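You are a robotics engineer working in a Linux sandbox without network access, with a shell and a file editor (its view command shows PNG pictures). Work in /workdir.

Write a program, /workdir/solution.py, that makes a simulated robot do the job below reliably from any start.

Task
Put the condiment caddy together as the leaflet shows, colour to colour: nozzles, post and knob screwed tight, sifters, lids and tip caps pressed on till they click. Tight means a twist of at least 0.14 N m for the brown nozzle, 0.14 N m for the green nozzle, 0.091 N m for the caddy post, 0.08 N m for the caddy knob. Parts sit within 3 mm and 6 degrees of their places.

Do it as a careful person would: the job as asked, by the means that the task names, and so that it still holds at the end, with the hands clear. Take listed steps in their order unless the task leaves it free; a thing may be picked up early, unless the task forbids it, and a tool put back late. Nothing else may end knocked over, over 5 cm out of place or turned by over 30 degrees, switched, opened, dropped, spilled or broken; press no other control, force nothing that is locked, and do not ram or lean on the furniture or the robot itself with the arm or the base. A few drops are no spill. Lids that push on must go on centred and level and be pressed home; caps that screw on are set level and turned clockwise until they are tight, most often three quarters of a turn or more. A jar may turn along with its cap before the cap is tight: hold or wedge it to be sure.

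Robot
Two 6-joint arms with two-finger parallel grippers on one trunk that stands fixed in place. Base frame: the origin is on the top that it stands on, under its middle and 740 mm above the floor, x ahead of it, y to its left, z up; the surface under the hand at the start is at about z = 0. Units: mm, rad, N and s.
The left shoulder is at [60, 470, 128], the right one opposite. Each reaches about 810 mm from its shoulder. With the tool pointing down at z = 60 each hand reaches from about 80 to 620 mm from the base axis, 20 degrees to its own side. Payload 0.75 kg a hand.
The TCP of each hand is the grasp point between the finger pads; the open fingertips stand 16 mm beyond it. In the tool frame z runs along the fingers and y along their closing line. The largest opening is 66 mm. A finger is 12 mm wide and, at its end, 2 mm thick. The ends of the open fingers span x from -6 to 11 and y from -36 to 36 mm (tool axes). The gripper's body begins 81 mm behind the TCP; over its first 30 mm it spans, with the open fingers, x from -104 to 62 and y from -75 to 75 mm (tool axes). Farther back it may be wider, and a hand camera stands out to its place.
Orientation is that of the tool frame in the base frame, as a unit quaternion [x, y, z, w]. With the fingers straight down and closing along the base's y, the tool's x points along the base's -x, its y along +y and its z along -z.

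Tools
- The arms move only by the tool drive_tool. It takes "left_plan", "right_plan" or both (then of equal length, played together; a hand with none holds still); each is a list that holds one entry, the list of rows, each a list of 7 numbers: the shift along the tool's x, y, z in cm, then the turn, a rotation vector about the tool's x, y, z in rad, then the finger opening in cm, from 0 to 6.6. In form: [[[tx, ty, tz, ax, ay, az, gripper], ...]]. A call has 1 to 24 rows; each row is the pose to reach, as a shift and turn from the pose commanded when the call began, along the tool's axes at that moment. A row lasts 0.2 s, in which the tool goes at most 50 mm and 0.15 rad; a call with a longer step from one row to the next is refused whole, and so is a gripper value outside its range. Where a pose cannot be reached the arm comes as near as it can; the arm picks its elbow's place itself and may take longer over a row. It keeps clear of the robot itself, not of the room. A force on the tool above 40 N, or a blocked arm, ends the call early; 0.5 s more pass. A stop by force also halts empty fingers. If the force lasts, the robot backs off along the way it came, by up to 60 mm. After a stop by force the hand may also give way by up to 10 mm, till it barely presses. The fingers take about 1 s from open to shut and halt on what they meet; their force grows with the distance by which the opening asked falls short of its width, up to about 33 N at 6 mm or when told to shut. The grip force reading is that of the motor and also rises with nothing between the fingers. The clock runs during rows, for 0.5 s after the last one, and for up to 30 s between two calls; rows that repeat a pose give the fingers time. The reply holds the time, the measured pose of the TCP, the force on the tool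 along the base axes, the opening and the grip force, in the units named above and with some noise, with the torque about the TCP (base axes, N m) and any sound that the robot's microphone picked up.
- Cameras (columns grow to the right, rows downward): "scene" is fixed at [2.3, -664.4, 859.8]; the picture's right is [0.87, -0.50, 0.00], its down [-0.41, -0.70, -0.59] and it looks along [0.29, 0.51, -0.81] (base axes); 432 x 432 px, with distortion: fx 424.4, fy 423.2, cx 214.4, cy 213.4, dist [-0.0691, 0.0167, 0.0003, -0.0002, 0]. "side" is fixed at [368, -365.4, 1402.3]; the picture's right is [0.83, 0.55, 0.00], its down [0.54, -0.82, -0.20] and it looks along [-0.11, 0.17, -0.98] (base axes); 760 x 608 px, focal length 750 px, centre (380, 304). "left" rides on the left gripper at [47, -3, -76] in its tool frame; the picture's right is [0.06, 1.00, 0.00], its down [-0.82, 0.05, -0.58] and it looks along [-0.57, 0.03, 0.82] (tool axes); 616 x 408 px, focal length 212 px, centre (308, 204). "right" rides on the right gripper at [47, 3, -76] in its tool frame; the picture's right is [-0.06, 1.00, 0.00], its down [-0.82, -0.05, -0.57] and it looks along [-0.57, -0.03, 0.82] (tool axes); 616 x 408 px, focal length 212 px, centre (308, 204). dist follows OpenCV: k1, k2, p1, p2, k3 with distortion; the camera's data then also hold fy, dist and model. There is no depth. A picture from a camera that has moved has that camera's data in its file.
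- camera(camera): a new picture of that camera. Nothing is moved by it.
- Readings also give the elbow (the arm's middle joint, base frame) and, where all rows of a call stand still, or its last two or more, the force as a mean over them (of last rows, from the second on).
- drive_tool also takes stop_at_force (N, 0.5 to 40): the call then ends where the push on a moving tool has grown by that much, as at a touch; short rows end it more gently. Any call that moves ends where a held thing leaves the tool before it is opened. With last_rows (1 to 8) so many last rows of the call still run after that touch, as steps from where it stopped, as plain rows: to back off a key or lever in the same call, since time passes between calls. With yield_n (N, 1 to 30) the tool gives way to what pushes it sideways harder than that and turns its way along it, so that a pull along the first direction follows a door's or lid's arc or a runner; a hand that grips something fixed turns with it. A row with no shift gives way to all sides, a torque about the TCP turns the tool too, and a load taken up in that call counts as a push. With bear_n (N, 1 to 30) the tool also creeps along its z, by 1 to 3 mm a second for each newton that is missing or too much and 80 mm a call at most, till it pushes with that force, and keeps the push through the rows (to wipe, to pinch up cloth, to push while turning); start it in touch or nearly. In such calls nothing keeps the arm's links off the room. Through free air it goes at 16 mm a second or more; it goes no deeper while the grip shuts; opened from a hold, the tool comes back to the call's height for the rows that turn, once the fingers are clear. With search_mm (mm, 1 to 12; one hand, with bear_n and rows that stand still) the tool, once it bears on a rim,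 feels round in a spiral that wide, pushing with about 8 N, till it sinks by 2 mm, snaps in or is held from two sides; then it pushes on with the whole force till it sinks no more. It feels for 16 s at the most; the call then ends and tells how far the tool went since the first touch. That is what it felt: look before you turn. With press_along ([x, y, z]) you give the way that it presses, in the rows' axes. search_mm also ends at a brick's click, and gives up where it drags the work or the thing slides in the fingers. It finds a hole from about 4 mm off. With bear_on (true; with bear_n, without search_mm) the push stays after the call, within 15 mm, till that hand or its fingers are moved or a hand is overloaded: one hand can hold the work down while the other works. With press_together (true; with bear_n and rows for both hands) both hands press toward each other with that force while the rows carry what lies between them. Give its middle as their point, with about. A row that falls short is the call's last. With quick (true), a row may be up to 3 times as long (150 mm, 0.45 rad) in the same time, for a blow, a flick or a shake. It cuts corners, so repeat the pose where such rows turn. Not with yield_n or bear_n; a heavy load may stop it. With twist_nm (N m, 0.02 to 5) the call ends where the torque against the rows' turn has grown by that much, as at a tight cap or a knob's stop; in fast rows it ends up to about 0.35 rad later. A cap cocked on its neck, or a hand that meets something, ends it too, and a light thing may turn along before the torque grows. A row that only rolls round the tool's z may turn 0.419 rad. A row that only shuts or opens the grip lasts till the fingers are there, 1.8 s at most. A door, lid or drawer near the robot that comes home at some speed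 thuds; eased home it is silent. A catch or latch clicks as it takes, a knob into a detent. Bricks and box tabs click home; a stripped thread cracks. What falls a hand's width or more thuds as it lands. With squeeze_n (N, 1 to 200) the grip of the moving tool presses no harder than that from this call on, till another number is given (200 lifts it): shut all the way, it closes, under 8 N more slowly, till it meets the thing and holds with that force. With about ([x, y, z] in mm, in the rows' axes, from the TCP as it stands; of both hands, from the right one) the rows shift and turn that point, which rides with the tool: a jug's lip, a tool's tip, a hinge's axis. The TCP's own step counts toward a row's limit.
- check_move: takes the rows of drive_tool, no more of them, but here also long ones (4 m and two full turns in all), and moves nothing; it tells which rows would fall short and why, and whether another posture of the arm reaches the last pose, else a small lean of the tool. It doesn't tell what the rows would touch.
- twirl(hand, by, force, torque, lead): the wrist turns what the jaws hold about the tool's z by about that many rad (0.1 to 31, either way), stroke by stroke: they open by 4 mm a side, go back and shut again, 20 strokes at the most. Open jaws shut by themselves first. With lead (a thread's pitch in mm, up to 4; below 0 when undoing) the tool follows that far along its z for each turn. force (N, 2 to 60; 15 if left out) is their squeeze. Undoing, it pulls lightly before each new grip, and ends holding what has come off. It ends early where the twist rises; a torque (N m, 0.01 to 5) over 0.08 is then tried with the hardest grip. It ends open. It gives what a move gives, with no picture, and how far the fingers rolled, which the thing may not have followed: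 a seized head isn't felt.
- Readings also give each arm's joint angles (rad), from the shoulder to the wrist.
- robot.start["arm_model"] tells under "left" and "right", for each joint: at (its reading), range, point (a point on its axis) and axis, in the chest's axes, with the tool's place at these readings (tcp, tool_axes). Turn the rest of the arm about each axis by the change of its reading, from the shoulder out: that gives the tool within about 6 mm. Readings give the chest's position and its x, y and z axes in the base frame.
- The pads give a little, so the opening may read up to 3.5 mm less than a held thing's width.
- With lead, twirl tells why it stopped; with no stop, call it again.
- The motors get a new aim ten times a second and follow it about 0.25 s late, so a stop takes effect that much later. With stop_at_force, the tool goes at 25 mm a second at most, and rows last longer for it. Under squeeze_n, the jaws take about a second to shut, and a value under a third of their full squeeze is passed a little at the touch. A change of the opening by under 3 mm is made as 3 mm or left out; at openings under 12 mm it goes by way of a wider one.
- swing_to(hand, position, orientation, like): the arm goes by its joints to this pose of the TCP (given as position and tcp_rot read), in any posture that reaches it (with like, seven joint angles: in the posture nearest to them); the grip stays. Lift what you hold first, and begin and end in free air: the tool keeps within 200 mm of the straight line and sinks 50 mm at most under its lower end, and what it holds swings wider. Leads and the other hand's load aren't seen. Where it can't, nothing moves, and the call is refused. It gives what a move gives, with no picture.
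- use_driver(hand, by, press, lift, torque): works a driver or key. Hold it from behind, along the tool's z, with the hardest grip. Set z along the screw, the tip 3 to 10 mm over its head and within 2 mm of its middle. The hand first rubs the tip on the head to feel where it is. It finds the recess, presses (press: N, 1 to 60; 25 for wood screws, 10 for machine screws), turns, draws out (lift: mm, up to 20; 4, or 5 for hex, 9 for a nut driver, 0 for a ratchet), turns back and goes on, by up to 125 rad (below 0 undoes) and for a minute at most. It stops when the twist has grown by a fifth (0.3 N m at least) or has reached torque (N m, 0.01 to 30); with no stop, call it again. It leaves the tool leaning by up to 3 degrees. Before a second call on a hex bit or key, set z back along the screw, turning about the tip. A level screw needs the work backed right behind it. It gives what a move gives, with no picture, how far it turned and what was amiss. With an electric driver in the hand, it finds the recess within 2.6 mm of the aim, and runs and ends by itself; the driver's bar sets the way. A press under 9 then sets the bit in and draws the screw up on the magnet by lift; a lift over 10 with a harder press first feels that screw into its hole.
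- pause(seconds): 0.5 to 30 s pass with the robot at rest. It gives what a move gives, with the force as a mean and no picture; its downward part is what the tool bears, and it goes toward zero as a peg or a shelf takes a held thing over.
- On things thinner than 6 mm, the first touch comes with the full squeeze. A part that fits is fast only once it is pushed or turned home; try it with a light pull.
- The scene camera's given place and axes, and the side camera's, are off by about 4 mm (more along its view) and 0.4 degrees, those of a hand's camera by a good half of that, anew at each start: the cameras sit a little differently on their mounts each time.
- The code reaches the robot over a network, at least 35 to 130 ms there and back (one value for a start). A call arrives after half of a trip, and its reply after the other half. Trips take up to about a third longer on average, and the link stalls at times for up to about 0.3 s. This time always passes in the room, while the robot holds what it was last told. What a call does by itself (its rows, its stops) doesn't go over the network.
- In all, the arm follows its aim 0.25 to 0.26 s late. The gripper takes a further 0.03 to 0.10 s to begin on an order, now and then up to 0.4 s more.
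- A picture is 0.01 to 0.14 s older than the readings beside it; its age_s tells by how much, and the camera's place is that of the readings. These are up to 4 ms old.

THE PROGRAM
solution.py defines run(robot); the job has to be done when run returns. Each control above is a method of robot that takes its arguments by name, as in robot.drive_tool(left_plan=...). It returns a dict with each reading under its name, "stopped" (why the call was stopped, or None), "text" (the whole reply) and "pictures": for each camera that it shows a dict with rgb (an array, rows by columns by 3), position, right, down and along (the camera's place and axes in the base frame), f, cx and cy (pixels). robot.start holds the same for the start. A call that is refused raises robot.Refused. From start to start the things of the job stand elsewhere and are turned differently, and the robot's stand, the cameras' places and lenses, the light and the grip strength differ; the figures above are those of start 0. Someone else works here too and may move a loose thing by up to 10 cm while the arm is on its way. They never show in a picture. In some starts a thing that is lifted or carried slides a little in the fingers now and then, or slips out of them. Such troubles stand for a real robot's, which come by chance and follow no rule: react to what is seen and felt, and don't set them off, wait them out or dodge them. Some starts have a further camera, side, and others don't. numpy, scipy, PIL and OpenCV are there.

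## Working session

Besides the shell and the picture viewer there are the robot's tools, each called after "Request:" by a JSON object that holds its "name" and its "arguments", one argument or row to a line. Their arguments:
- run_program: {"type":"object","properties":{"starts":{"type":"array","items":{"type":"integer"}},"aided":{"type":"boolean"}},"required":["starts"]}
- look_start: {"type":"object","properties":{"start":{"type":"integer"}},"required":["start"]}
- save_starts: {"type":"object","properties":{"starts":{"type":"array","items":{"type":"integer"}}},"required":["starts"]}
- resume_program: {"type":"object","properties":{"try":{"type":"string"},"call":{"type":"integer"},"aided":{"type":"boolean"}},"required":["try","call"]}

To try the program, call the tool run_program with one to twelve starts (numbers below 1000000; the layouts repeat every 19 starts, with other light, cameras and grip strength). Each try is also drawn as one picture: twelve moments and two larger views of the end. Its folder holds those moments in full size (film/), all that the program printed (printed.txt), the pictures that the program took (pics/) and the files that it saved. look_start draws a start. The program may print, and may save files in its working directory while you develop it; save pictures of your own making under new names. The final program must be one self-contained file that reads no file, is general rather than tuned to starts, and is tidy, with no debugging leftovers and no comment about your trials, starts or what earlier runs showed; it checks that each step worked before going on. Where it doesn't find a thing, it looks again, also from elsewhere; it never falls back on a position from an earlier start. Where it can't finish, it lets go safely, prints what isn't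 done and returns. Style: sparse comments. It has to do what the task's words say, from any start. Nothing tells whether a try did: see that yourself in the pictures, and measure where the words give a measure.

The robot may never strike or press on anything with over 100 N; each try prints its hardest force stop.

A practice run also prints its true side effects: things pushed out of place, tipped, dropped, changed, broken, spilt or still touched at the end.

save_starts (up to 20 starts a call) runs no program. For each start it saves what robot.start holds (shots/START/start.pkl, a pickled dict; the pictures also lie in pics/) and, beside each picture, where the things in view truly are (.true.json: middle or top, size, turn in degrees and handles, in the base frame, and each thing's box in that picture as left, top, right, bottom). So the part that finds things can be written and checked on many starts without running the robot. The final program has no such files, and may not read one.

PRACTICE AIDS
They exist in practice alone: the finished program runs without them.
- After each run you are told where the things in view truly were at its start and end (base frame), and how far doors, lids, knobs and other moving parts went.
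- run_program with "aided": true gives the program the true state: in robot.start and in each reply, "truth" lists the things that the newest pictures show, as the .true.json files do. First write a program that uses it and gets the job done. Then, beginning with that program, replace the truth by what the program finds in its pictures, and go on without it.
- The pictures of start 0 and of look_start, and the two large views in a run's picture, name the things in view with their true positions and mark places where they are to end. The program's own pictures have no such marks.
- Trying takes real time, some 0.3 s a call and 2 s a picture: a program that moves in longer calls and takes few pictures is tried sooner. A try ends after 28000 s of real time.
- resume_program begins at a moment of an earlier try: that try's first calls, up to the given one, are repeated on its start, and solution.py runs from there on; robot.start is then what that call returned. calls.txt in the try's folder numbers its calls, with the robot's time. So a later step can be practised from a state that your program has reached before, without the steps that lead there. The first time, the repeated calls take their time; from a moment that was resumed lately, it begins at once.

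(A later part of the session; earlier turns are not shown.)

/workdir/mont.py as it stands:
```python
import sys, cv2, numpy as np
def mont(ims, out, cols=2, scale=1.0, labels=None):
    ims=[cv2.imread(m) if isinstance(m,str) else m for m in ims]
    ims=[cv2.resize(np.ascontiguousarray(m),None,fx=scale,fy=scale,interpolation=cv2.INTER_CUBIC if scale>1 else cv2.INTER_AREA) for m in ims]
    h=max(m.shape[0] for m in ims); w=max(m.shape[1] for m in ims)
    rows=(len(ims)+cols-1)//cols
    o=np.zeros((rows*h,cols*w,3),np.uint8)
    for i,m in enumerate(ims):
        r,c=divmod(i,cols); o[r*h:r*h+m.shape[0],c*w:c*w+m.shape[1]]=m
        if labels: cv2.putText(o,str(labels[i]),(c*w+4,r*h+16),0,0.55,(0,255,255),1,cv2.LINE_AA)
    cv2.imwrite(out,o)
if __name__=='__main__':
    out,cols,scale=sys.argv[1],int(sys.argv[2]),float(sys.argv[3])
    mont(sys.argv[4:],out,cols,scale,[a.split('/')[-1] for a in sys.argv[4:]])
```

```bash
cd /workdir && grep -v "^  seen\|^checkp" runs/008_start0/printed.txt | cut -c1-220 | head -150 | awk '/part off/{printf "%s\n",$0;next}{printf "\n%s",$0}' | grep -v '^$' | sed 's/  */ /g'; cd runs/008_start0; python3 ../../mont.py ../../v/a.png 3 0.55 "grey shaker hover.png" "grey shaker around.png" "grey shaker held.png" "grey shaker near.png" "red sifter held.png" "red sifter near.png" "red sifter left.png" "grey lid held.png" "grey lid left.png" "brown cruet around.png" "brown cruet near.png" "brown cruet left.png"
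```

```text
{'caddy': [360.0, -137.0, -0.0], 'tray': [348.0, -415.0, 0.0], 'green cruet': [375.0, 90.0, 4.0], 'brown cruet': [423.0, -450.0, 4.0], 'yellow shaker': [348.0, -520.0, 4.0], 'red shaker': [409.0, 172.0, 4.0], 'grey shake
pick grey shaker 8.766571141827177 1.0471975511965976
down t47.3 [ 423.2 -377.1 50.1] tilt [ 0.1 -0.2] F [-4.4 -1.2 0. ] T [ 0.03 -0.04 0.05] w 55.1 0.1
[ 422.7 -377.09 50.25]
shut t49.2 [ 423.8 -377.4 50.6] tilt [ 0.1 -0.2] F [-2.2 -0.6 -0. ] T [0.01 0.02 0.02] w 40.5 33.1
[ 2.71 0. 46.41] [ 0. -0. -1.]
in hand [ 2.91 0.11 45.03] [ 0.84 -0.05]
place 12.0 0.0
in hand [ 3.02 0.08 44.99] [ 0.82 -0.05]
near t63.3 [ 307.4 -157.6 80.3] tilt [-1.2 -0.1] F [ 2.9 2.6 -1.2] T [-0.08 0.02 -0.03] w 40.5 33.2 part off [-0.1 0.4 19.4]
h 18.0 t64.4 [ 307.6 -158. 80.3] tilt [-0.9 -0.1] F [ 2.2 2.5 -0.4] T [ 0. 0.04 -0.02] w 40.5 32.6 part off [ 0.3 -0. 19.4]
h 16.0 t65.8 [ 307.5 -158.5 77.4] tilt [-0.6 -0.2] F [0.8 0.2 1.1] T [-0.02 0.07 0.02] w 40.5 32.7 part off [ 0.5 -0.6 16.5]
h 14.0 t67.2 [ 307.7 -158.8 74.6] tilt [-0.7 -0.3] F [-0. 0.2 0.9] T [ 0.02 -0.01 0.01] w 40.5 33.4 part off [ 0.6 -1. 13.7]
h 12.0 t68.3 [ 307.7 -158.6 73.4] tilt [-0.7 -0.3] F [0.4 0.5 0.8] T [-0.03 0. -0.02] w 40.5 32.9 part off [ 0.6 -0.8 12.5]
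h 10.0 t69.7 [ 307.9 -158.6 71.1] tilt [-0.7 -0.3] F [0.6 0.4 0.9] T [-0.03 0.03 0.05] w 40.5 33.5 part off [ 0.8 -0.8 10.2]
h 8.0 t71.1 [ 308.4 -158.2 68.3] tilt [-0.7 -0.2] F [0.3 0.6 1.1] T [-0.01 -0.02 -0.04] w 40.5 33.0 part off [ 1.2 -0.3 7.4]
h 6.0 t72.2 [ 307.8 -158. 67.6] tilt [-0.7 -0.2] F [ 0. -0.3 0.6] T [ 0.04 -0.02 -0.04] w 40.5 32.5 part off [ 0.6 -0.1 6.7]
h 4.0 t73.6 [ 307.6 -158. 65.4] tilt [-0.7 -0.2] F [0.4 0.1 0.9] T [-0.08 -0.02 -0.03] w 40.5 33.1 part off [ 0.5 -0.1 4.5]
h 2.0 t75.0 [ 307.3 -158.2 62.7] tilt [-0.7 -0.2] F [0.2 0.3 1.3] T [-0.05 0.01 -0.04] w 40.5 33.2 part off [ 0.2 -0.3 1.8]
h 0.0 t76.1 [ 307.4 -158.1 62.6] tilt [-0.7 -0. ] F [-1. -0.4 6.3] T [-0.11 -0.05 -0.05] w 40.5 33.5 part off [ 0.3 -0.1 1.7]
h -2.0 t77.5 [ 307.8 -157.8 62.5] tilt [-0.7 -0. ] F [-1.5 -1.1 9.2] T [-0.18 -0.03 -0.05] w 40.5 33.1 part off [0.7 0.2 1.6]
F 5 t78.7 [ 307.9 -157.8 62.4] tilt [-0.6 0.1] F [-1.1 -0.2 12.9] T [-0.15 -0.02 -0.06] w 40.5 33.3 part off [0.9 0.3 1.5]
eased t79.9 [ 307.9 -157.8 62.8] tilt [-0.6 0.1] F [-0.4 -1.5 1.9] T [-0.03 -0.09 -0.04] w 40.5 32.9 part off [0.9 0.3 1.9]
RESULT [-0.43 0.03 2.93] [-0.16 0.34] caddy [ 359.76 -136.93 -0.04]
pick yellow shaker 12.0 0.0
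down t95.0 [ 350.4 -520. 50.9] tilt [0.1 0.2] F [ 0.1 0.8 -1.5] T [-0.03 -0.06 -0.01] w 55.4 0.1
[ 350.7 -520.01 50.18]
shut t96.6 [ 350.5 -520.3 51.9] tilt [0.3 0.2] F [-0.1 0.1 -0.6] T [-0.05 -0.06 0. ] w 40.8 32.9
[ 2.55 0. 47.72] [-0. 0. -1.]
in hand [ 2.55 0. 47.72] [-0.27 0.27]
place 12.0 0.0
in hand [ 2.12 0.25 47.44] [-0.27 -0.69]
near t108.3 [371.9 -77.8 83.2] tilt [ 0.3 -0.7] F [1.3 1.5 0.6] T [-0.03 0.02 -0.02] w 40.6 32.3 part off [ 0.3 -0.4 19.8]
h 18.0 t109.5 [371.7 -77.6 82.1] tilt [ 0.4 -0.7] F [0.7 0.6 0.9] T [-0.06 -0.04 0.07] w 40.6 32.0 part off [ 0.2 -0.2 18.7]
h 16.0 t110.8 [371.6 -77.7 79.7] tilt [ 0.4 -0.6] F [0.9 0.4 0.8] T [-0.04 -0.03 0.04] w 40.6 32.6 part off [ 0.1 -0.2 16.3]
h 14.0 t112.2 [371.7 -78. 77.8] tilt [ 0.3 -0.8] F [-0.6 -1.2 0.2] T [-0.01 0. 0.04] w 40.6 32.5 part off [ 0.1 -0.7 14.5]
h 12.0 t113.6 [371.1 -78.1 74.9] tilt [ 0.3 -0.8] F [0.7 0.8 0.8] T [-0.06 0.02 0.02] w 40.6 31.8 part off [-0.5 -0.8 11.5]
h 10.0 t114.8 [371.1 -78.1 73.9] tilt [ 0.2 -0.8] F [-1. -0.9 0.7] T [-0.05 -0.01 0.02] w 40.6 32.3 part off [-0.6 -0.8 10.5]
h 8.0 t116.1 [371.8 -78.7 70.9] tilt [ 0.3 -0.6] F [0.6 1.7 0.5] T [-0.06 -0.01 0.05] w 40.6 32.4 part off [ 0.1 -1.2 7.5]
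h 6.0 t117.3 [371.1 -77.9 69.8] tilt [ 0.2 -1.1] F [-2.7 -3.9 -1. ] T [ 0.05 -0.02 0.04] w 40.6 31.8 part off [-0.6 -0.8 6.4]
h 4.0 t118.7 [371.5 -77.9 66.1] tilt [ 0.4 -0.7] F [0.8 1.9 0.4] T [-0.02 0.01 -0.04] w 40.6 33.1 part off [-0.1 -0.5 2.7]
h 2.0 t119.8 [371.4 -78.2 65.8] tilt [ 0.2 -1.1] F [-3.1 -3.3 -0.5] T [ 0.06 -0.01 0. ] w 40.6 32.6 part off [-0.3 -1.1 2.4]
h 0.0 t121.2 [371.8 -77.3 63.5] tilt [ 0.5 -0.8] F [1. 1.2 3.4] T [ 0.02 0.1 -0.05] w 40.6 32.0 part off [0.3 0. 0.1]
h -2.0 t122.6 [372.1 -77.3 63.4] tilt [ 0.5 -0.6] F [-0.3 0.3 6.7] T [ 0.12 -0.04 -0.05] w 40.6 32.3 part off [ 0.7 0.2 -0.1]
F 5 t123.7 [372.1 -77.3 63.2] tilt [ 0.5 -0.6] F [0.2 0.6 8. ] T [ 0.16 -0.03 -0.02] w 40.6 32.0 part off [ 0.7 0.2 -0.2]
eased t125.0 [372.2 -77.5 63.5] tilt [ 0.5 -0.6] F [-1.8 -0.5 0.2] T [ 0.1 -0.03 0.01] w 40.6 32.1 part off [ 0.8 -0. 0.1]
RESULT [-0.04 0.18 2.52] [-0.33 -0.1 ] caddy [ 359.87 -136.9 -0.05]
pick red sifter 11.476401224401702 -0.5235987755982988
down t135.2 [ 350. -450.8 23.4] tilt [0. 0.1] F [ 0.2 -0.6 1.1] T [0.01 0.06 0. ] w 55.6 0.1
[ 349.95 -451.11 23.19]
shut t137.1 [ 350.1 -450.6 22.4] tilt [0. 0.2] F [0.5 0.1 1.8] T [ 0.01 0.06 -0.02] w 40.1 32.9
[ 2.36 -0. 18.25] [ 0. 0. -1.]
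in hand [ 6.4 -0.08 18.22] [0.31 0.05]
place 12.0 0.0
in hand [ 6.45 -0.11 18.15] [ 0.27 -0.06]
near t149.5 [375.8 -77.3 108.7] tilt [ 0. -0.1] F [2.8 3.9 1. ] T [-0.02 -0.02 -0.03] w 40.1 33.2 part off [-0.2 0.4 14. ]
h 12.0 t150.9 [376.2 -78.4 106.6] tilt [ 0. -0.1] F [2.6 3.8 0.6] T [-0.03 0. -0.01] w 40.1 32.5 part off [ 0.2 -0.7 11.9]
h 10.0 t152.1 [375.8 -78.7 101.9] tilt [-0.2 -0.1] F [-0.4 0. 0.3] T [ 0.06 -0.07 -0.04] w 40.1 33.0 part off [-0.3 -1. 7.2]
h 8.0 t153.2 [377. -78.6 102.6] tilt [ 0. -0.3] F [-2.1 -3.5 -0.4] T [-0.01 0.03 0.03] w 40.1 32.8 part off [ 1. -0.9 7.9]
h 6.0 t154.6 [375.7 -77.2 99. ] tilt [ 0.2 -0.1] F [3.2 3.5 0.3] T [-0.07 0.01 -0.01] w 40.1 33.0 part off [-0.3 0.5 4.3]
h 4.0 t155.8 [375. -79. 97.9] tilt [-0.2 -0.3] F [ 1.3 2.3 -0.7] T [ 0.02 -0.03 -0.03] w 40.1 33.0 part off [-1.1 -1.4 3.2]
h 2.0 t157.1 [376.6 -77.5 97.2] tilt [0.1 0.3] F [0.1 0.7 1.1] T [-0.1 0. -0.03] w 40.1 32.6 part off [0.5 0.3 2.4]
h 0.0 t158.5 [375.8 -78.6 93.6] tilt [-0.3 -0.2] F [0. 0.6 0.7] T [ 0.01 0. -0.07] w 40.1 33.1 part off [-0.4 -0.9 -1.1]
h -2.0 t159.7 [376.2 -78.6 92.4] tilt [-0.1 -0.2] F [0.4 1.2 6. ] T [-0.04 0.11 -0.07] w 40.1 33.1 part off [ 0.1 -0.9 -2.3]
F 5 t160.8 [376.3 -78.2 92.1] tilt [ 0.4 -0.3] F [ 1.5 1.4 11.6] T [-0.01 0.09 0.02] w 40.1 32.6 part off [ 0.3 -0.6 -2.6]
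F 10 t162.0 [375.9 -78.4 91.9] tilt [ 0.4 -0.2] F [ 1.5 1.1 14.5] T [ 0.14 -0.05 -0.04] w 40.1 32.9 part off [-0.1 -0.7 -2.8]
F 15 t163.2 [375.8 -78.4 91.8] tilt [ 0.4 -0.2] F [ 0.6 0.5 17.8] T [ 0.13 0.02 -0.06] w 40.1 32.9 part off [-0.2 -0.8 -2.9]
F 20 t164.4 [375.7 -78.6 91.5] tilt [ 0.3 -0.2] F [ 2.1 1.9 22.7] T [0.06 0.03 0.02] w 40.1 33.2 part off [-0.3 -1. -3.2]
F 25 t165.5 [375.5 -78.6 90.2] tilt [ 0.4 -0. ] F [ 2.8 3.5 27.5] T [0.3 0.03 0.02] w 40.1 32.6 part off [-0.5 -0.9 -4.6]
eased t166.9 [375.3 -79.1 91.1] tilt [ 0.4 -0.2] F [0.3 0.6 2.3] T [0.05 0.09 0.01] w 40.1 33.0 part off [-0.7 -1.5 -3.7]
RESULT [ 0.81 -0.04 -2.36] [-0.24 0.3 ] caddy [ 359.89 -136.94 -0.06]
pick grey lid 8.26211228093062 1.832595714594046
down t180.3 [ 342.2 -290.4 23.5] tilt [0. 0.1] F [-1.1 -0.6 0.9] T [-0.03 0. -0.02] w 56.3 0.0
[ 342.17 -290.27 24.25]
shut t182.2 [ 343.1 -289.6 24.4] tilt [-0. 0.1] F [-2.3 -1.6 0.1] T [-0.01 0. 0.02] w 41.3 32.8
[ 2.85 0. 20.08] [-0. -0. -1.]
in hand [ 3.34 -0.02 18.44] [0.21 0.06]
place 12.0 0.0
in hand [ 3.52 0.01 18.27] [-0.29 0.07]
near t195.0 [ 306.8 -157. 112.9] tilt [ 0.5 -0. ] F [-1.5 -2.9 -1.7] T [-0.07 0.03 0.02] w 41.3 32.7 part off [ 0. 0.1 16.4]
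h 14.0 t196.3 [ 306.8 -156.7 109.6] tilt [ 0.5 -0. ] F [0.3 0.3 1.3] T [-0.06 0.03 0.04] w 41.3 33.2 part off [ 0. 0.5 13.1]
h 12.0 t197.5 [ 305.6 -157.8 107.2] tilt [ 0.1 -0.6] F [-0.6 -0.8 0.3] T [ 0.04 -0.04 -0.03] w 41.3 32.6 part off [-1.3 -0.9 10.7]
h 10.0 t198.7 [ 307.1 -157.9 105.7] tilt [ 0.5 -0.5] F [1. 0.9 1.2] T [-0.04 0.01 -0.05] w 41.3 32.6 part off [ 0.3 -0.9 9.3]
h 8.0 t199.8 [ 305.9 -157.3 103.2] tilt [0.3 0.1] F [0.4 0.1 1.1] T [0.08 0. 0.03] w 41.3 32.5 part off [-0.9 -0.1 6.7]
h 6.0 t201.0 [ 306.4 -156.5 103. ] tilt [ 0.3 -0.3] F [-2. -3. -1.1] T [0.04 0.03 0.01] w 41.3 32.6 part off [-0.5 0.6 6.6]
h 4.0 t202.4 [ 307.3 -157.4 99.6] tilt [ 0.4 -0.1] F [0.2 0.4 1.4] T [-0.06 0.03 -0.01] w 41.3 33.2 part off [ 0.5 -0.2 3.2]
h 2.0 t203.5 [ 306.9 -157.6 97.7] tilt [ 0.4 -0. ] F [0.3 0.6 1.3] T [-0.02 0.05 -0.08] w 41.3 33.0 part off [ 0.1 -0.4 1.3]
h 0.0 t204.7 [ 306.8 -157.7 96.2] tilt [ 0.2 -0.3] F [ 0.2 -0.2 0.9] T [-0.05 0.03 0.05] w 41.3 33.1 part off [-0. -0.6 -0.2]
h -2.0 t205.9 [ 307.1 -157.3 93.8] tilt [ 0.4 -0.1] F [0.7 0.6 2.3] T [0. 0.07 0.04] w 41.3 32.9 part off [ 0.3 -0.2 -2.6]
F 5 t207.1 [ 307. -157.2 93.6] tilt [ 0.4 -0.1] F [0.8 0.7 9. ] T [ 0.13 -0.01 0.03] w 41.3 32.9 part off [ 0.2 -0.1 -2.8]
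F 10 t208.2 [ 307. -157.2 93.5] tilt [ 0.4 -0.1] F [ 1.2 0.8 15.2] T [0.02 0.13 0.03] w 41.3 32.8 part off [ 0.2 -0.1 -2.9]
eased t209.5 [ 307. -157.2 93.9] tilt [ 0.4 -0.1] F [ 0. -0.3 3.3] T [-0.1 0.03 0. ] w 41.3 33.1 part off [ 0.2 -0.1 -2.6]
RESULT [ 0.08 -0.09 -2.26] [0.2 0.39] caddy [ 359.76 -136.95 -0.08]
pick brown cruet 12.0 0.0
```

View /workdir/v/a.png

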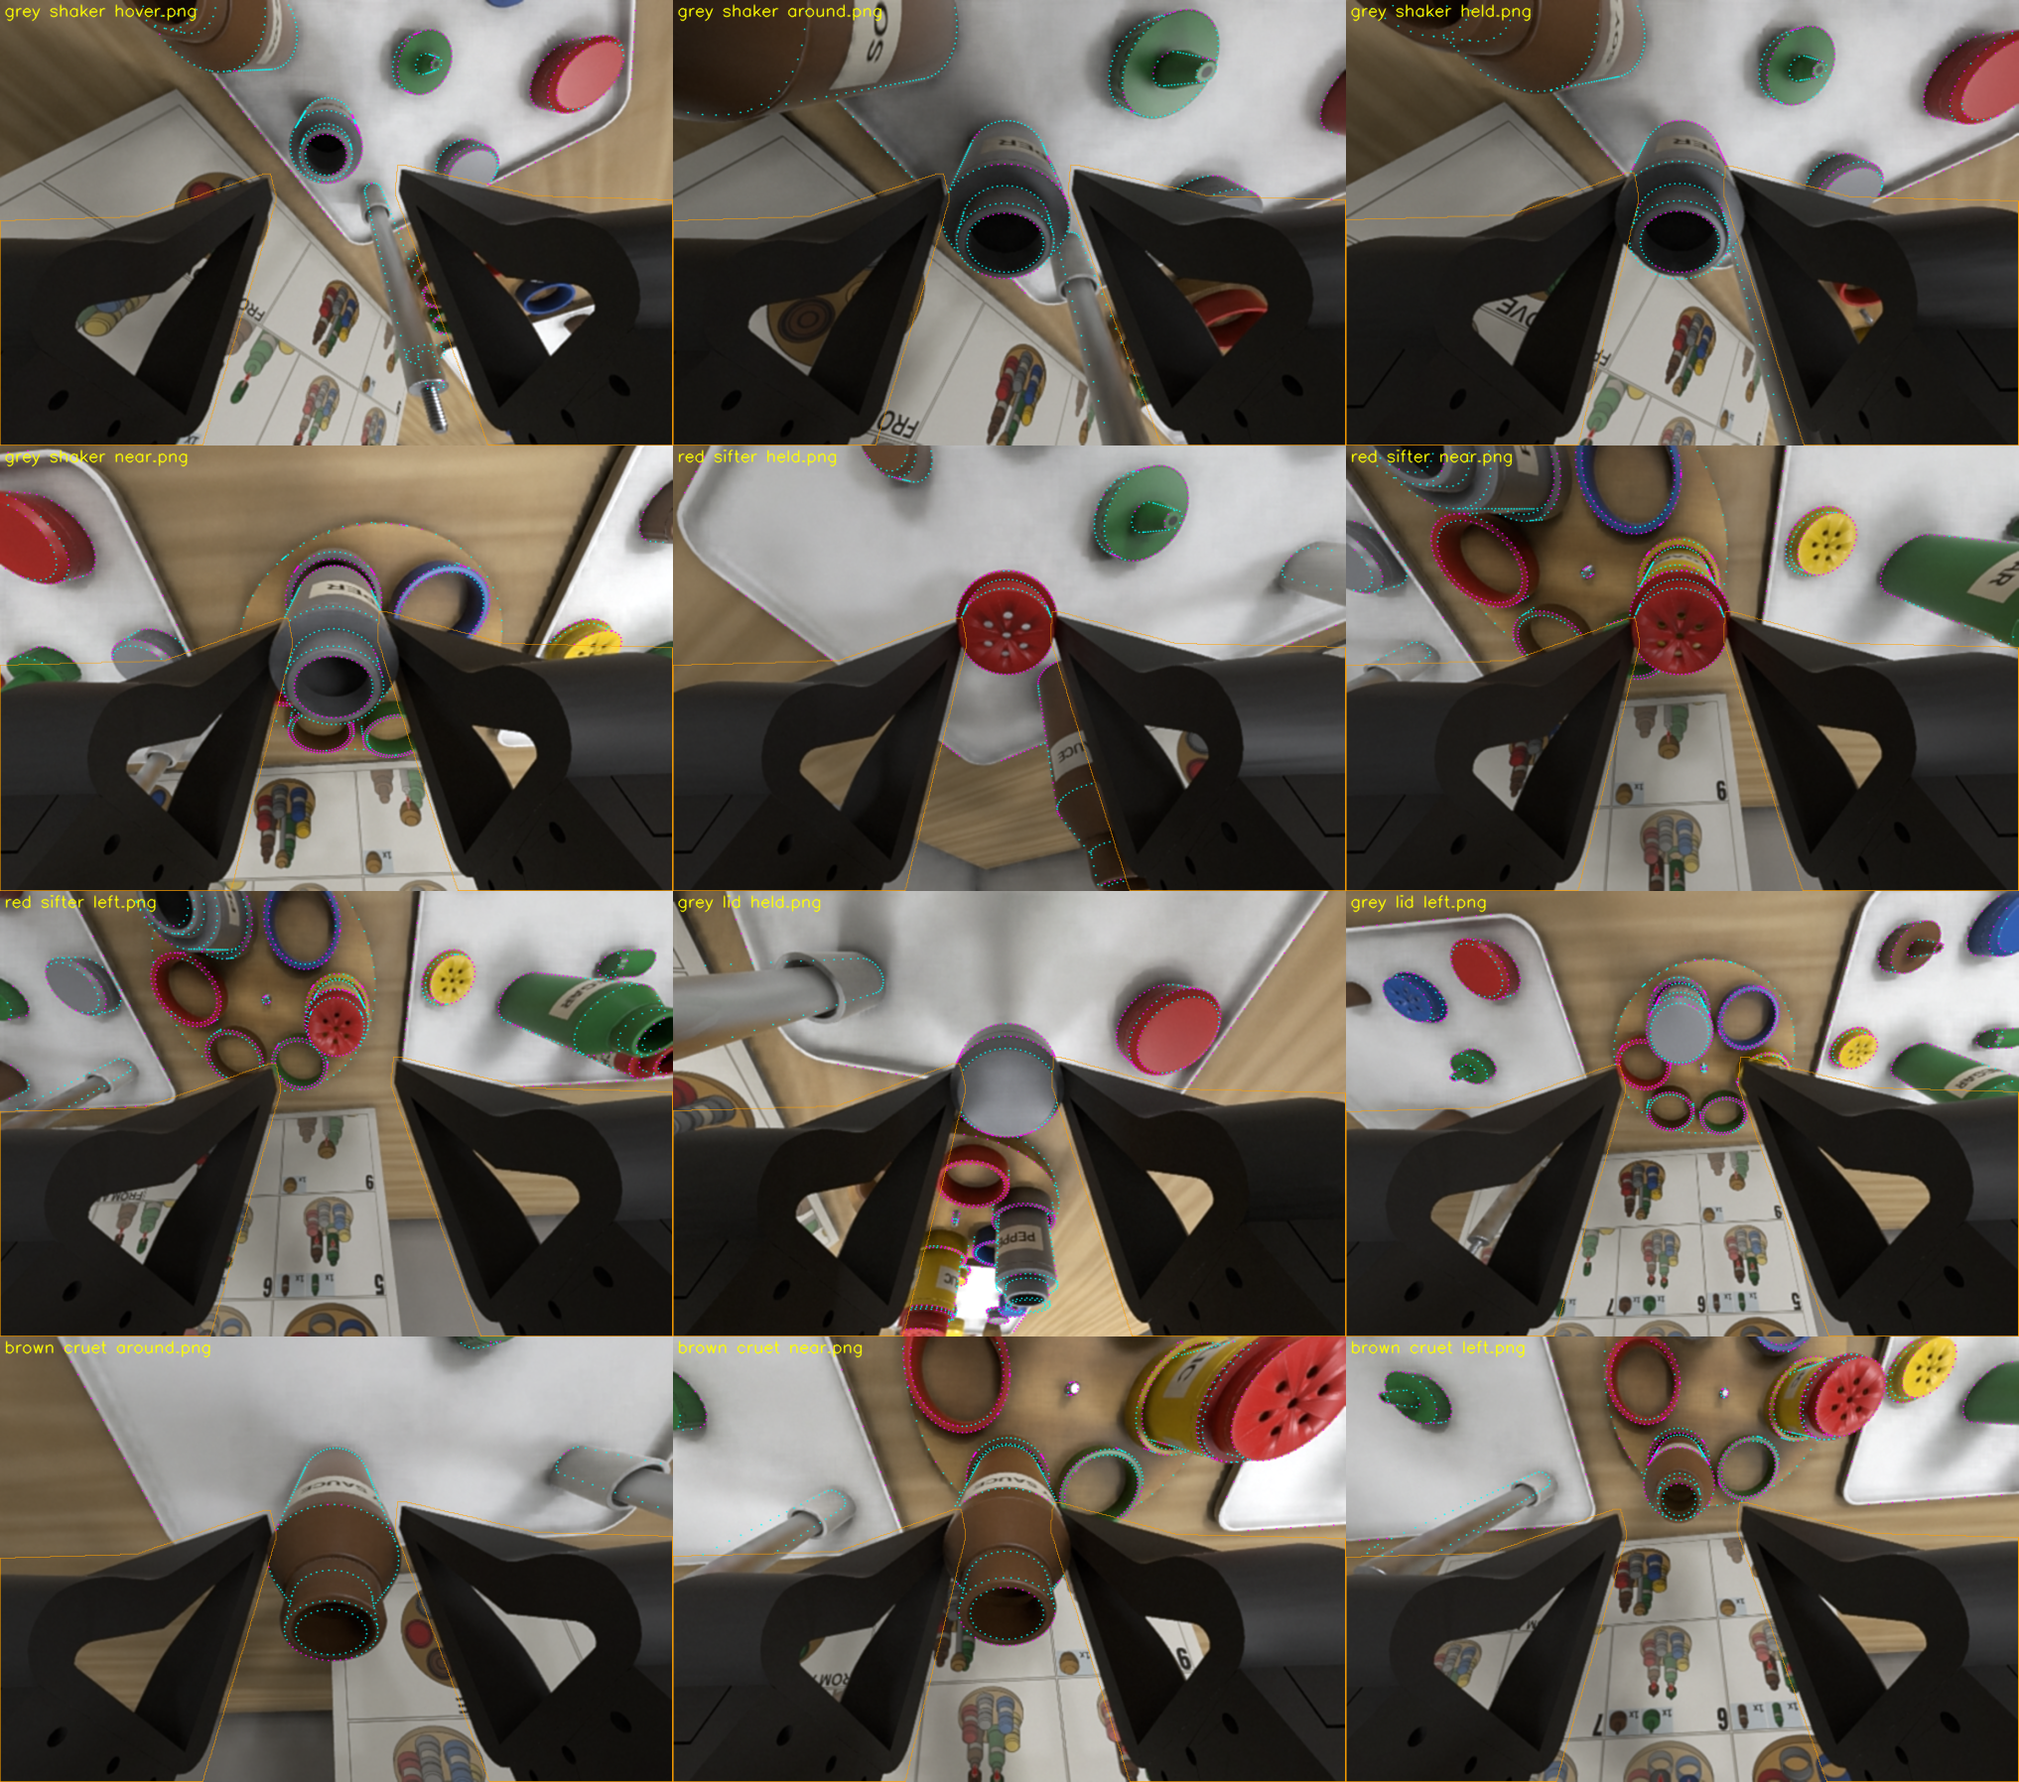

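```bash
cd /workdir && ls -la && wc -l src/*.py && cat build.sh && cat src/a_base.py
```

```text
total 185996
drwxr-xr-x  9 agent agent      4096 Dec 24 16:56 .
drwxr-xr-x 22 root  root       4096 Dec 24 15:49 ..
-rw-r--r--  1 agent agent      1550 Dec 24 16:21 G.pkl
-rw-r--r--  1 agent agent 107083958 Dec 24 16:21 P0.pkl
-rw-r--r--  1 agent agent  72584553 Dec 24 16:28 P1.pkl
-rw-r--r--  1 agent agent      1519 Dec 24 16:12 T0.pkl
drwxr-xr-x  2 agent agent      4096 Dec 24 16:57 __pycache__
-rwxr-xr-x  1 agent agent        54 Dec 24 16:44 build.sh
-rw-r--r--  1 agent agent  10599457 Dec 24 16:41 col.pkl
-rw-r--r--  1 agent agent       909 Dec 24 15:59 common.py
-rw-r--r--  1 agent agent     50002 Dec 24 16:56 core.py
-rw-r--r--  1 agent agent      2329 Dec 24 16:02 dev0.py
-rw-r--r--  1 agent agent      1203 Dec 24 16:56 dj.py
-rw-r--r--  1 agent agent      1482 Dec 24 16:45 dv.py
-rw-r--r--  1 agent agent      7361 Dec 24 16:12 geo.py
-rw-r--r--  1 agent agent       748 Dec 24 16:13 kin.py
-rw-r--r--  1 agent agent       825 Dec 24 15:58 mont.py
drwxr-xr-x  2 agent agent      4096 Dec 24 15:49 pics
drwxr-xr-x 14 agent agent      4096 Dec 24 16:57 runs
drwxr-xr-x 21 agent agent      4096 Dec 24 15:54 shots
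-rw-r--r--  1 agent agent      3164 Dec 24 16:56 solution.py
drwxr-xr-x  2 agent agent      4096 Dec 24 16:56 src
drwxr-xr-x  3 agent agent      4096 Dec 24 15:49 start0
-rw-r--r--  1 agent agent      1766 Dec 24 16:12 t1.py
-rw-r--r--  1 agent agent      2404 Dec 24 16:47 t10.py
-rw-r--r--  1 agent agent       480 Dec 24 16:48 t11.py
-rw-r--r--  1 agent agent       256 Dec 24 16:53 t12.py
-rw-r--r--  1 agent agent       986 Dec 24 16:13 t2.py
-rw-r--r--  1 agent agent      3089 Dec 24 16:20 t3.py
-rw-r--r--  1 agent agent       827 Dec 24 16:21 t4.py
-rw-r--r--  1 agent agent      1499 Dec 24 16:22 t5.py
-rw-r--r--  1 agent agent      2461 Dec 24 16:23 t6.py
-rw-r--r--  1 agent agent      2207 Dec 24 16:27 t7.py
-rw-r--r--  1 agent agent      2329 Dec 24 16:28 t8.py
-rw-r--r--  1 agent agent      2282 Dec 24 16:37 t9.py
drwxr-xr-x  2 agent agent      4096 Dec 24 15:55 v
  240 src/a_base.py
  302 src/b_vision.py
  165 src/c_arm.py
  207 src/d_find.py
  109 src/e_plan.py
   75 src/f_job.py
 1098 total
#!/bin/bash
cd /workdir; cat src/[a-z]_*.py > core.py
"""Puts the condiment caddy together as its leaflet shows.

Units are mm, rad and N. The hand cameras track every thing by its outline; one Kalman
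filter holds the things' poses together with the errors of the arms' readings.
"""
import cv2
import numpy as np
from scipy.spatial.transform import Rotation

EYE = np.eye(3)
UP = EYE[2]
DOWN = np.diag([-1.0, 1.0, -1.0])
TURN = 2 * np.pi


class Trouble(Exception):
    """A step did not work out and may be tried again."""


def rot(w):
    return cv2.Rodrigues(np.asarray(w, float))[0]


def rotvec(R):
    return Rotation.from_matrix(R).as_rotvec()


def norm(v):
    return np.linalg.norm(v, axis=-1)


def unit(v):
    return v / (norm(v)[..., None] + 1e-12)


def heading(a):
    return np.stack([np.cos(a), np.sin(a), 0 * a], -1)


def between(a, b):
    """The smallest rotation that takes direction a to direction b."""
    axis = np.cross(a, b)
    return rot(unit(axis) * np.arctan2(norm(axis), a @ b))


def tool(yaw, lean=0.0):
    """Fingers down, turned by yaw and leaning about their closing line."""
    return rot(UP * yaw) @ rot([0, -lean, 0]) @ DOWN


# ---------------------------------------------------------------- the things

RINGS = ('red', 'brown', 'green', 'yellow', 'blue', 'grey')
RING_CENTRES = 60 * heading(np.arange(6) * TURN / 6)
DECK = 16.0
TRAY_HALF, TRAY_CORNER, TRAY_RIM, TRAY_FLOOR = np.array([118.0, 150.3]), 25.0, 11.1, 4.0

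# Outlines as (radius, height), from the foot outward, up and inward.
PROFILES = {name: np.array(points, float) for name, points in {
    'shaker': [(0, 0), (20.5, 0), (20.5, 57.7), (14, 57.7), (14, 68), (11, 68), (11, 20)],
    'cruet': [(0, 0), (20.5, 0), (20.5, 84.3), (10.5, 100), (10.5, 110), (8, 110), (8, 60)],
    'sifter': [(0, 0), (20.7, 0), (20.7, 1), (17.7, 1), (17.7, 13), (0, 13)],
    'lid': [(0, 0), (21, 0), (21, 16.6), (18.2, 20), (0, 20)],
    'nozzle': [(0, 0), (16.8, 0), (16.8, 14.4), (5.4, 14.4), (2.9, 35), (0, 35)],
    'tip cap': [(6, 15), (6, 0), (9.2, 0), (9.2, 21), (7.8, 25), (0, 25)],
    'post': [(0, 0), (7.5, 0), (7.5, 145), (3, 145), (3, 156), (0, 156)],
    'knob': [(0, 0), (11.1, 0), (17.8, 13.8), (17.8, 25.6), (11.1, 32.7), (0, 32.7)],
    'socket': [(11.9, 0), (11.9, 28), (8.1, 28), (8.1, 0)],
    'caddy': [(0, 0), (91.8, 0), (91.8, 15.6), (0, 15.6)],
    'stud': [(2.8, 15.6), (2.8, 25), (0, 25)],
    'ring': [(26, 15.6), (26, 32), (22.9, 32), (22.9, 15.6)],
}.items()}

# Ranges of hue (degrees), saturation and value against the trays' white.
COLOURS = {
    'red': ((-14, 13), (0.3, 2), (0.2, 2)),
    'brown': ((14, 31), (0.22, 2), (0.12, 0.76)),
    'wood': ((29, 41), (0.28, 2), (0.35, 2)),
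    'yellow': ((42, 62), (0.4, 2), (0.35, 2)),
    'green': ((75, 160), (0.2, 2), (0.12, 2)),
    'blue': ((200, 245), (0.2, 2), (0.15, 2)),
    'grey': ((-99, 399), (-1, 0.17), (0.25, 0.82)),
    'steel': ((-99, 399), (-1, 0.3), (0.2, 2)),
    'white': ((-99, 399), (-1, 0.15), (0.62, 2)),
}

# One finger's outline in the tool frame, its y counted from the pad's face.
FINGER = np.array([(16, 21.2, -24), (8.76, 0.06, 16.76), (-1.23, -0.17, 16.23), (-16.7, 4.25, -24)])


def likeness(rgb, colour):
    """How well white-balanced pixels match a colour, from 0 to 1."""
    hsv = cv2.cvtColor(np.ascontiguousarray(rgb, np.float32), cv2.COLOR_RGB2HSV)
    hsv[..., 0] = (hsv[..., 0] + 60) % 360 - 60
    if colour == 'grey':
        hsv[..., 2] -= 4 * np.clip(rgb[..., 2] - rgb[..., 0] - 0.01, 0, 0.05) * (hsv[..., 2] > 0.6)
    out = 1.0
    for i, ((lo, hi), soft) in enumerate(zip(COLOURS[colour], (4, 0.1, 0.14))):
        out = out * np.clip(0.5 + np.minimum(hsv[..., i] - lo, hi - hsv[..., i]) / soft, 0, 1)
    return out


def turned_edges(profile, eye, step):
    """Points on the edges of a solid of revolution that face an eye.

    Gives places, tangents, outward directions and whether the outline runs there.
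    """
    r, z = profile.T
    sides = np.diff(profile, axis=0)
    normals = unit(sides[:, ::-1] * [1, -1])
    out = []
    for j in np.flatnonzero(r[1:-1] > 0) + 1:
        count = int(np.clip(TURN * r[j] / step, 8, 70))
        e = heading(np.arange(count) * TURN / count)
        X = r[j] * e + z[j] * UP
        n1, n2 = (n[0] * e + n[1] * UP for n in normals[j - 1:j + 1])
        f1, f2 = (((eye - X) * n).sum(1) > 0 for n in (n1, n2))
        out.append([a[f1 | f2] for a in (X, np.cross(UP, e), unit(n1 + n2), f1 ^ f2)])
    for j in np.flatnonzero(sides[:, 1] > 0):
        cos = (r[j] + sides[j, 0] / sides[j, 1] * (eye[2] - z[j])) / (norm(eye[:2]) + 1e-9)
        count = min(int(sides[j, 1] / step), 24)
        if abs(cos) < 1 and count:
            t = (np.arange(count)[:, None] + 0.5) / count
            for sign in (-1, 1):
                e = heading(np.arctan2(eye[1], eye[0]) + sign * np.arccos(cos))
                along = sides[j, 0] * e + sides[j, 1] * UP
                out.append([r[j] * e + z[j] * UP + t * along, unit(along) + 0 * t, e + 0 * t, t[:, 0] > 0])
    return [np.concatenate(a) for a in zip(*out)]


def line_edges(corners, outward, step):
    """The same for straight edges."""
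    out = []
    for (a, b), n in zip(corners, outward):
        count = max(int(norm(b - a) / step), 2)
        t = (np.arange(count)[:, None] + 0.5) / count
        out.append([a + t * (b - a), unit(b - a) + 0 * t, n + 0 * t, t[:, 0] > 0])
    return [np.concatenate(a) for a in zip(*out)]


def cuts(profile, X, eye):
    """Which of the lines from points X to the eye cut a solid of revolution."""
    d = eye - X
    (r0, z0), (r1, z1) = profile[:-1].T[:, :, None], profile[1:].T[:, :, None]
    z1 = np.where(z1 == z0, z0 + 0.02, z1)
    slope = (r1 - r0) / (z1 - z0)
    u, v = r0 + slope * (X[:, 2] - z0), slope * d[:, 2]
    a = (d[:, :2] ** 2).sum(1) - v * v
    b = (X[:, :2] * d[:, :2]).sum(1) - u * v
    square = b * b - a * ((X[:, :2] ** 2).sum(1) - u * u)
    root = np.sqrt(np.maximum(square, 0))
    t = np.array([-b - root, -b + root]) / np.where(a == 0, 1e-9, a)
    h = X[:, 2] + t * d[:, 2]
    return ((square > 0) & (t > 0) & (t < 1) & ((h - z0) * (h - z1) <= 0)).any((0, 1))


class Thing:
    """A rigid thing; its pose is in the base frame, or in the tool frame while it is held."""

    def __init__(self, kind, colour, p=None, R=EYE):
        self.kind, self.colour, self.R = kind, colour, R
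        self.p = None if p is None else np.array(p, float)
        self.name = f'{colour} {kind}' if colour in RINGS else kind
        self.hand = self.slot = self.support = None
        self.seated = False
        self.pieces = [(PROFILES[kind], np.zeros(3), colour)] if kind in PROFILES else []
        self.radius, self.height = PROFILES[kind].max(0) if self.pieces else (norm(TRAY_HALF), TRAY_RIM)
        if kind == 'caddy':
            self.pieces.append((PROFILES['stud'], np.zeros(3), 'steel'))
            self.pieces += [(PROFILES['ring'], c, name) for c, name in zip(RING_CENTRES, RINGS)]
            self.height = 32.0
        self.extent = np.hypot(self.radius, self.height / 2)

    def pose(self):
        if self.hand is None:
            return self.p, self.R
        p, R = self.hand.pose()
        return p + R @ self.p, R @ self.R

    def middle(self):
        p, R = self.pose()
        return p + R[:, 2] * self.height / 2

    def edges(self, eye, step):
        """Edge points in the thing's own frame, each with its colour."""
        if self.kind == 'tray':
            ends = [(s * TRAY_HALF[i] * EYE[i] + TRAY_RIM * UP, (TRAY_HALF[1 - i] - TRAY_CORNER) * EYE[1 - i], s * EYE[i])
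                    for i in (0, 1) for s in (-1, 1)]
            groups = [(line_edges([(m - h, m + h) for m, h, _ in ends], [e[2] for e in ends], 2 * step), 0, 'white')]
        elif self.kind == 'fingers':
            fingers = self.hand.finger_outlines()
            groups = [(line_edges([f[i:i + 2] for f in fingers for i in range(3)],
                                  [n for s in (-1, 1) for n in (EYE[0], UP, -s * EYE[1])], step), 0, None)]
        else:
            groups = [(turned_edges(shape, eye - at, step), at, colour) for shape, at, colour in self.pieces]
        rows = [(X + at, T, N, outline, np.full(len(X), colour, object)) for (X, T, N, outline), at, colour in groups]
        return [np.concatenate(a) for a in zip(*rows)]

    def hides(self, X, eye):
        p, R = self.pose()
        line = unit(X - eye)
        offset = self.middle() - eye
        near = norm(offset - (line @ offset)[:, None] * line) < self.extent
        out = np.zeros(len(X), bool)
        if near.any():
            for shape, at, _ in self.pieces:
                out[near] |= cuts(shape, (X[near] - p) @ R - at, (eye - p) @ R - at)
        return out


# ---------------------------------------------------------------- the arms' geometry

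AXES = EYE[[2, 1, 1, 0, 1, 0]]
LINKS = np.array([(0, 0, 0), (59.55, 0, 300), (300, 0, 0), (0, 0, 0), (0, 0, 0), (199.7, 0, 0)])
FLANGE = np.array([(0, 0, 1.0), (0, 1, 0), (-1, 0, 0)])
RANGES = np.array([(-3.05, -1.815, 0.035, -3.05, -1.83, -3.05), (3.05, 1.22, 3.107, 3.05, 2.199, 3.05)])


def forward(q):
    """The tool's pose and the joints' axes and places, from the shoulder."""
    p, R, axes, places = np.zeros(3), EYE, [], []
    for axis, link, angle in zip(AXES, LINKS, q - np.eye(6)[2] * np.pi / 2):
        axes.append(R @ axis)
        places.append(p)
        R = R @ rot(axis * angle)
        p = p + R @ link
    return p, R @ FLANGE, np.array(axes), np.array(places)


def inverse(p, R):
    """Joint angles for a pose, with the elbow up; the arm is stretched if it is too far."""
    wrist = p - LINKS[5, 0] * R[:, 2]
    upper, lower, kink = norm(LINKS[1]), LINKS[2, 0], np.arctan2(LINKS[1, 0], LINKS[1, 2])
    bend = np.arccos(np.clip((wrist @ wrist - upper ** 2 - lower ** 2) / (2 * upper * lower), -1, 1))
    q1 = np.arctan2(wrist[1], wrist[0])
    q2 = np.arctan2(norm(wrist[:2]), wrist[2]) - np.arctan2(lower * np.sin(bend), upper + lower * np.cos(bend)) - kink
    q3 = bend + kink
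    W = (rot(UP * q1) @ rot([0, q2 + q3 - np.pi / 2, 0])).T @ R @ FLANGE.T
    return np.array([q1, q2, q3, np.arctan2(W[1, 0], -W[2, 0]), np.arccos(np.clip(W[0, 0], -1, 1)),
                     np.arctan2(W[0, 1], W[0, 2])])
```

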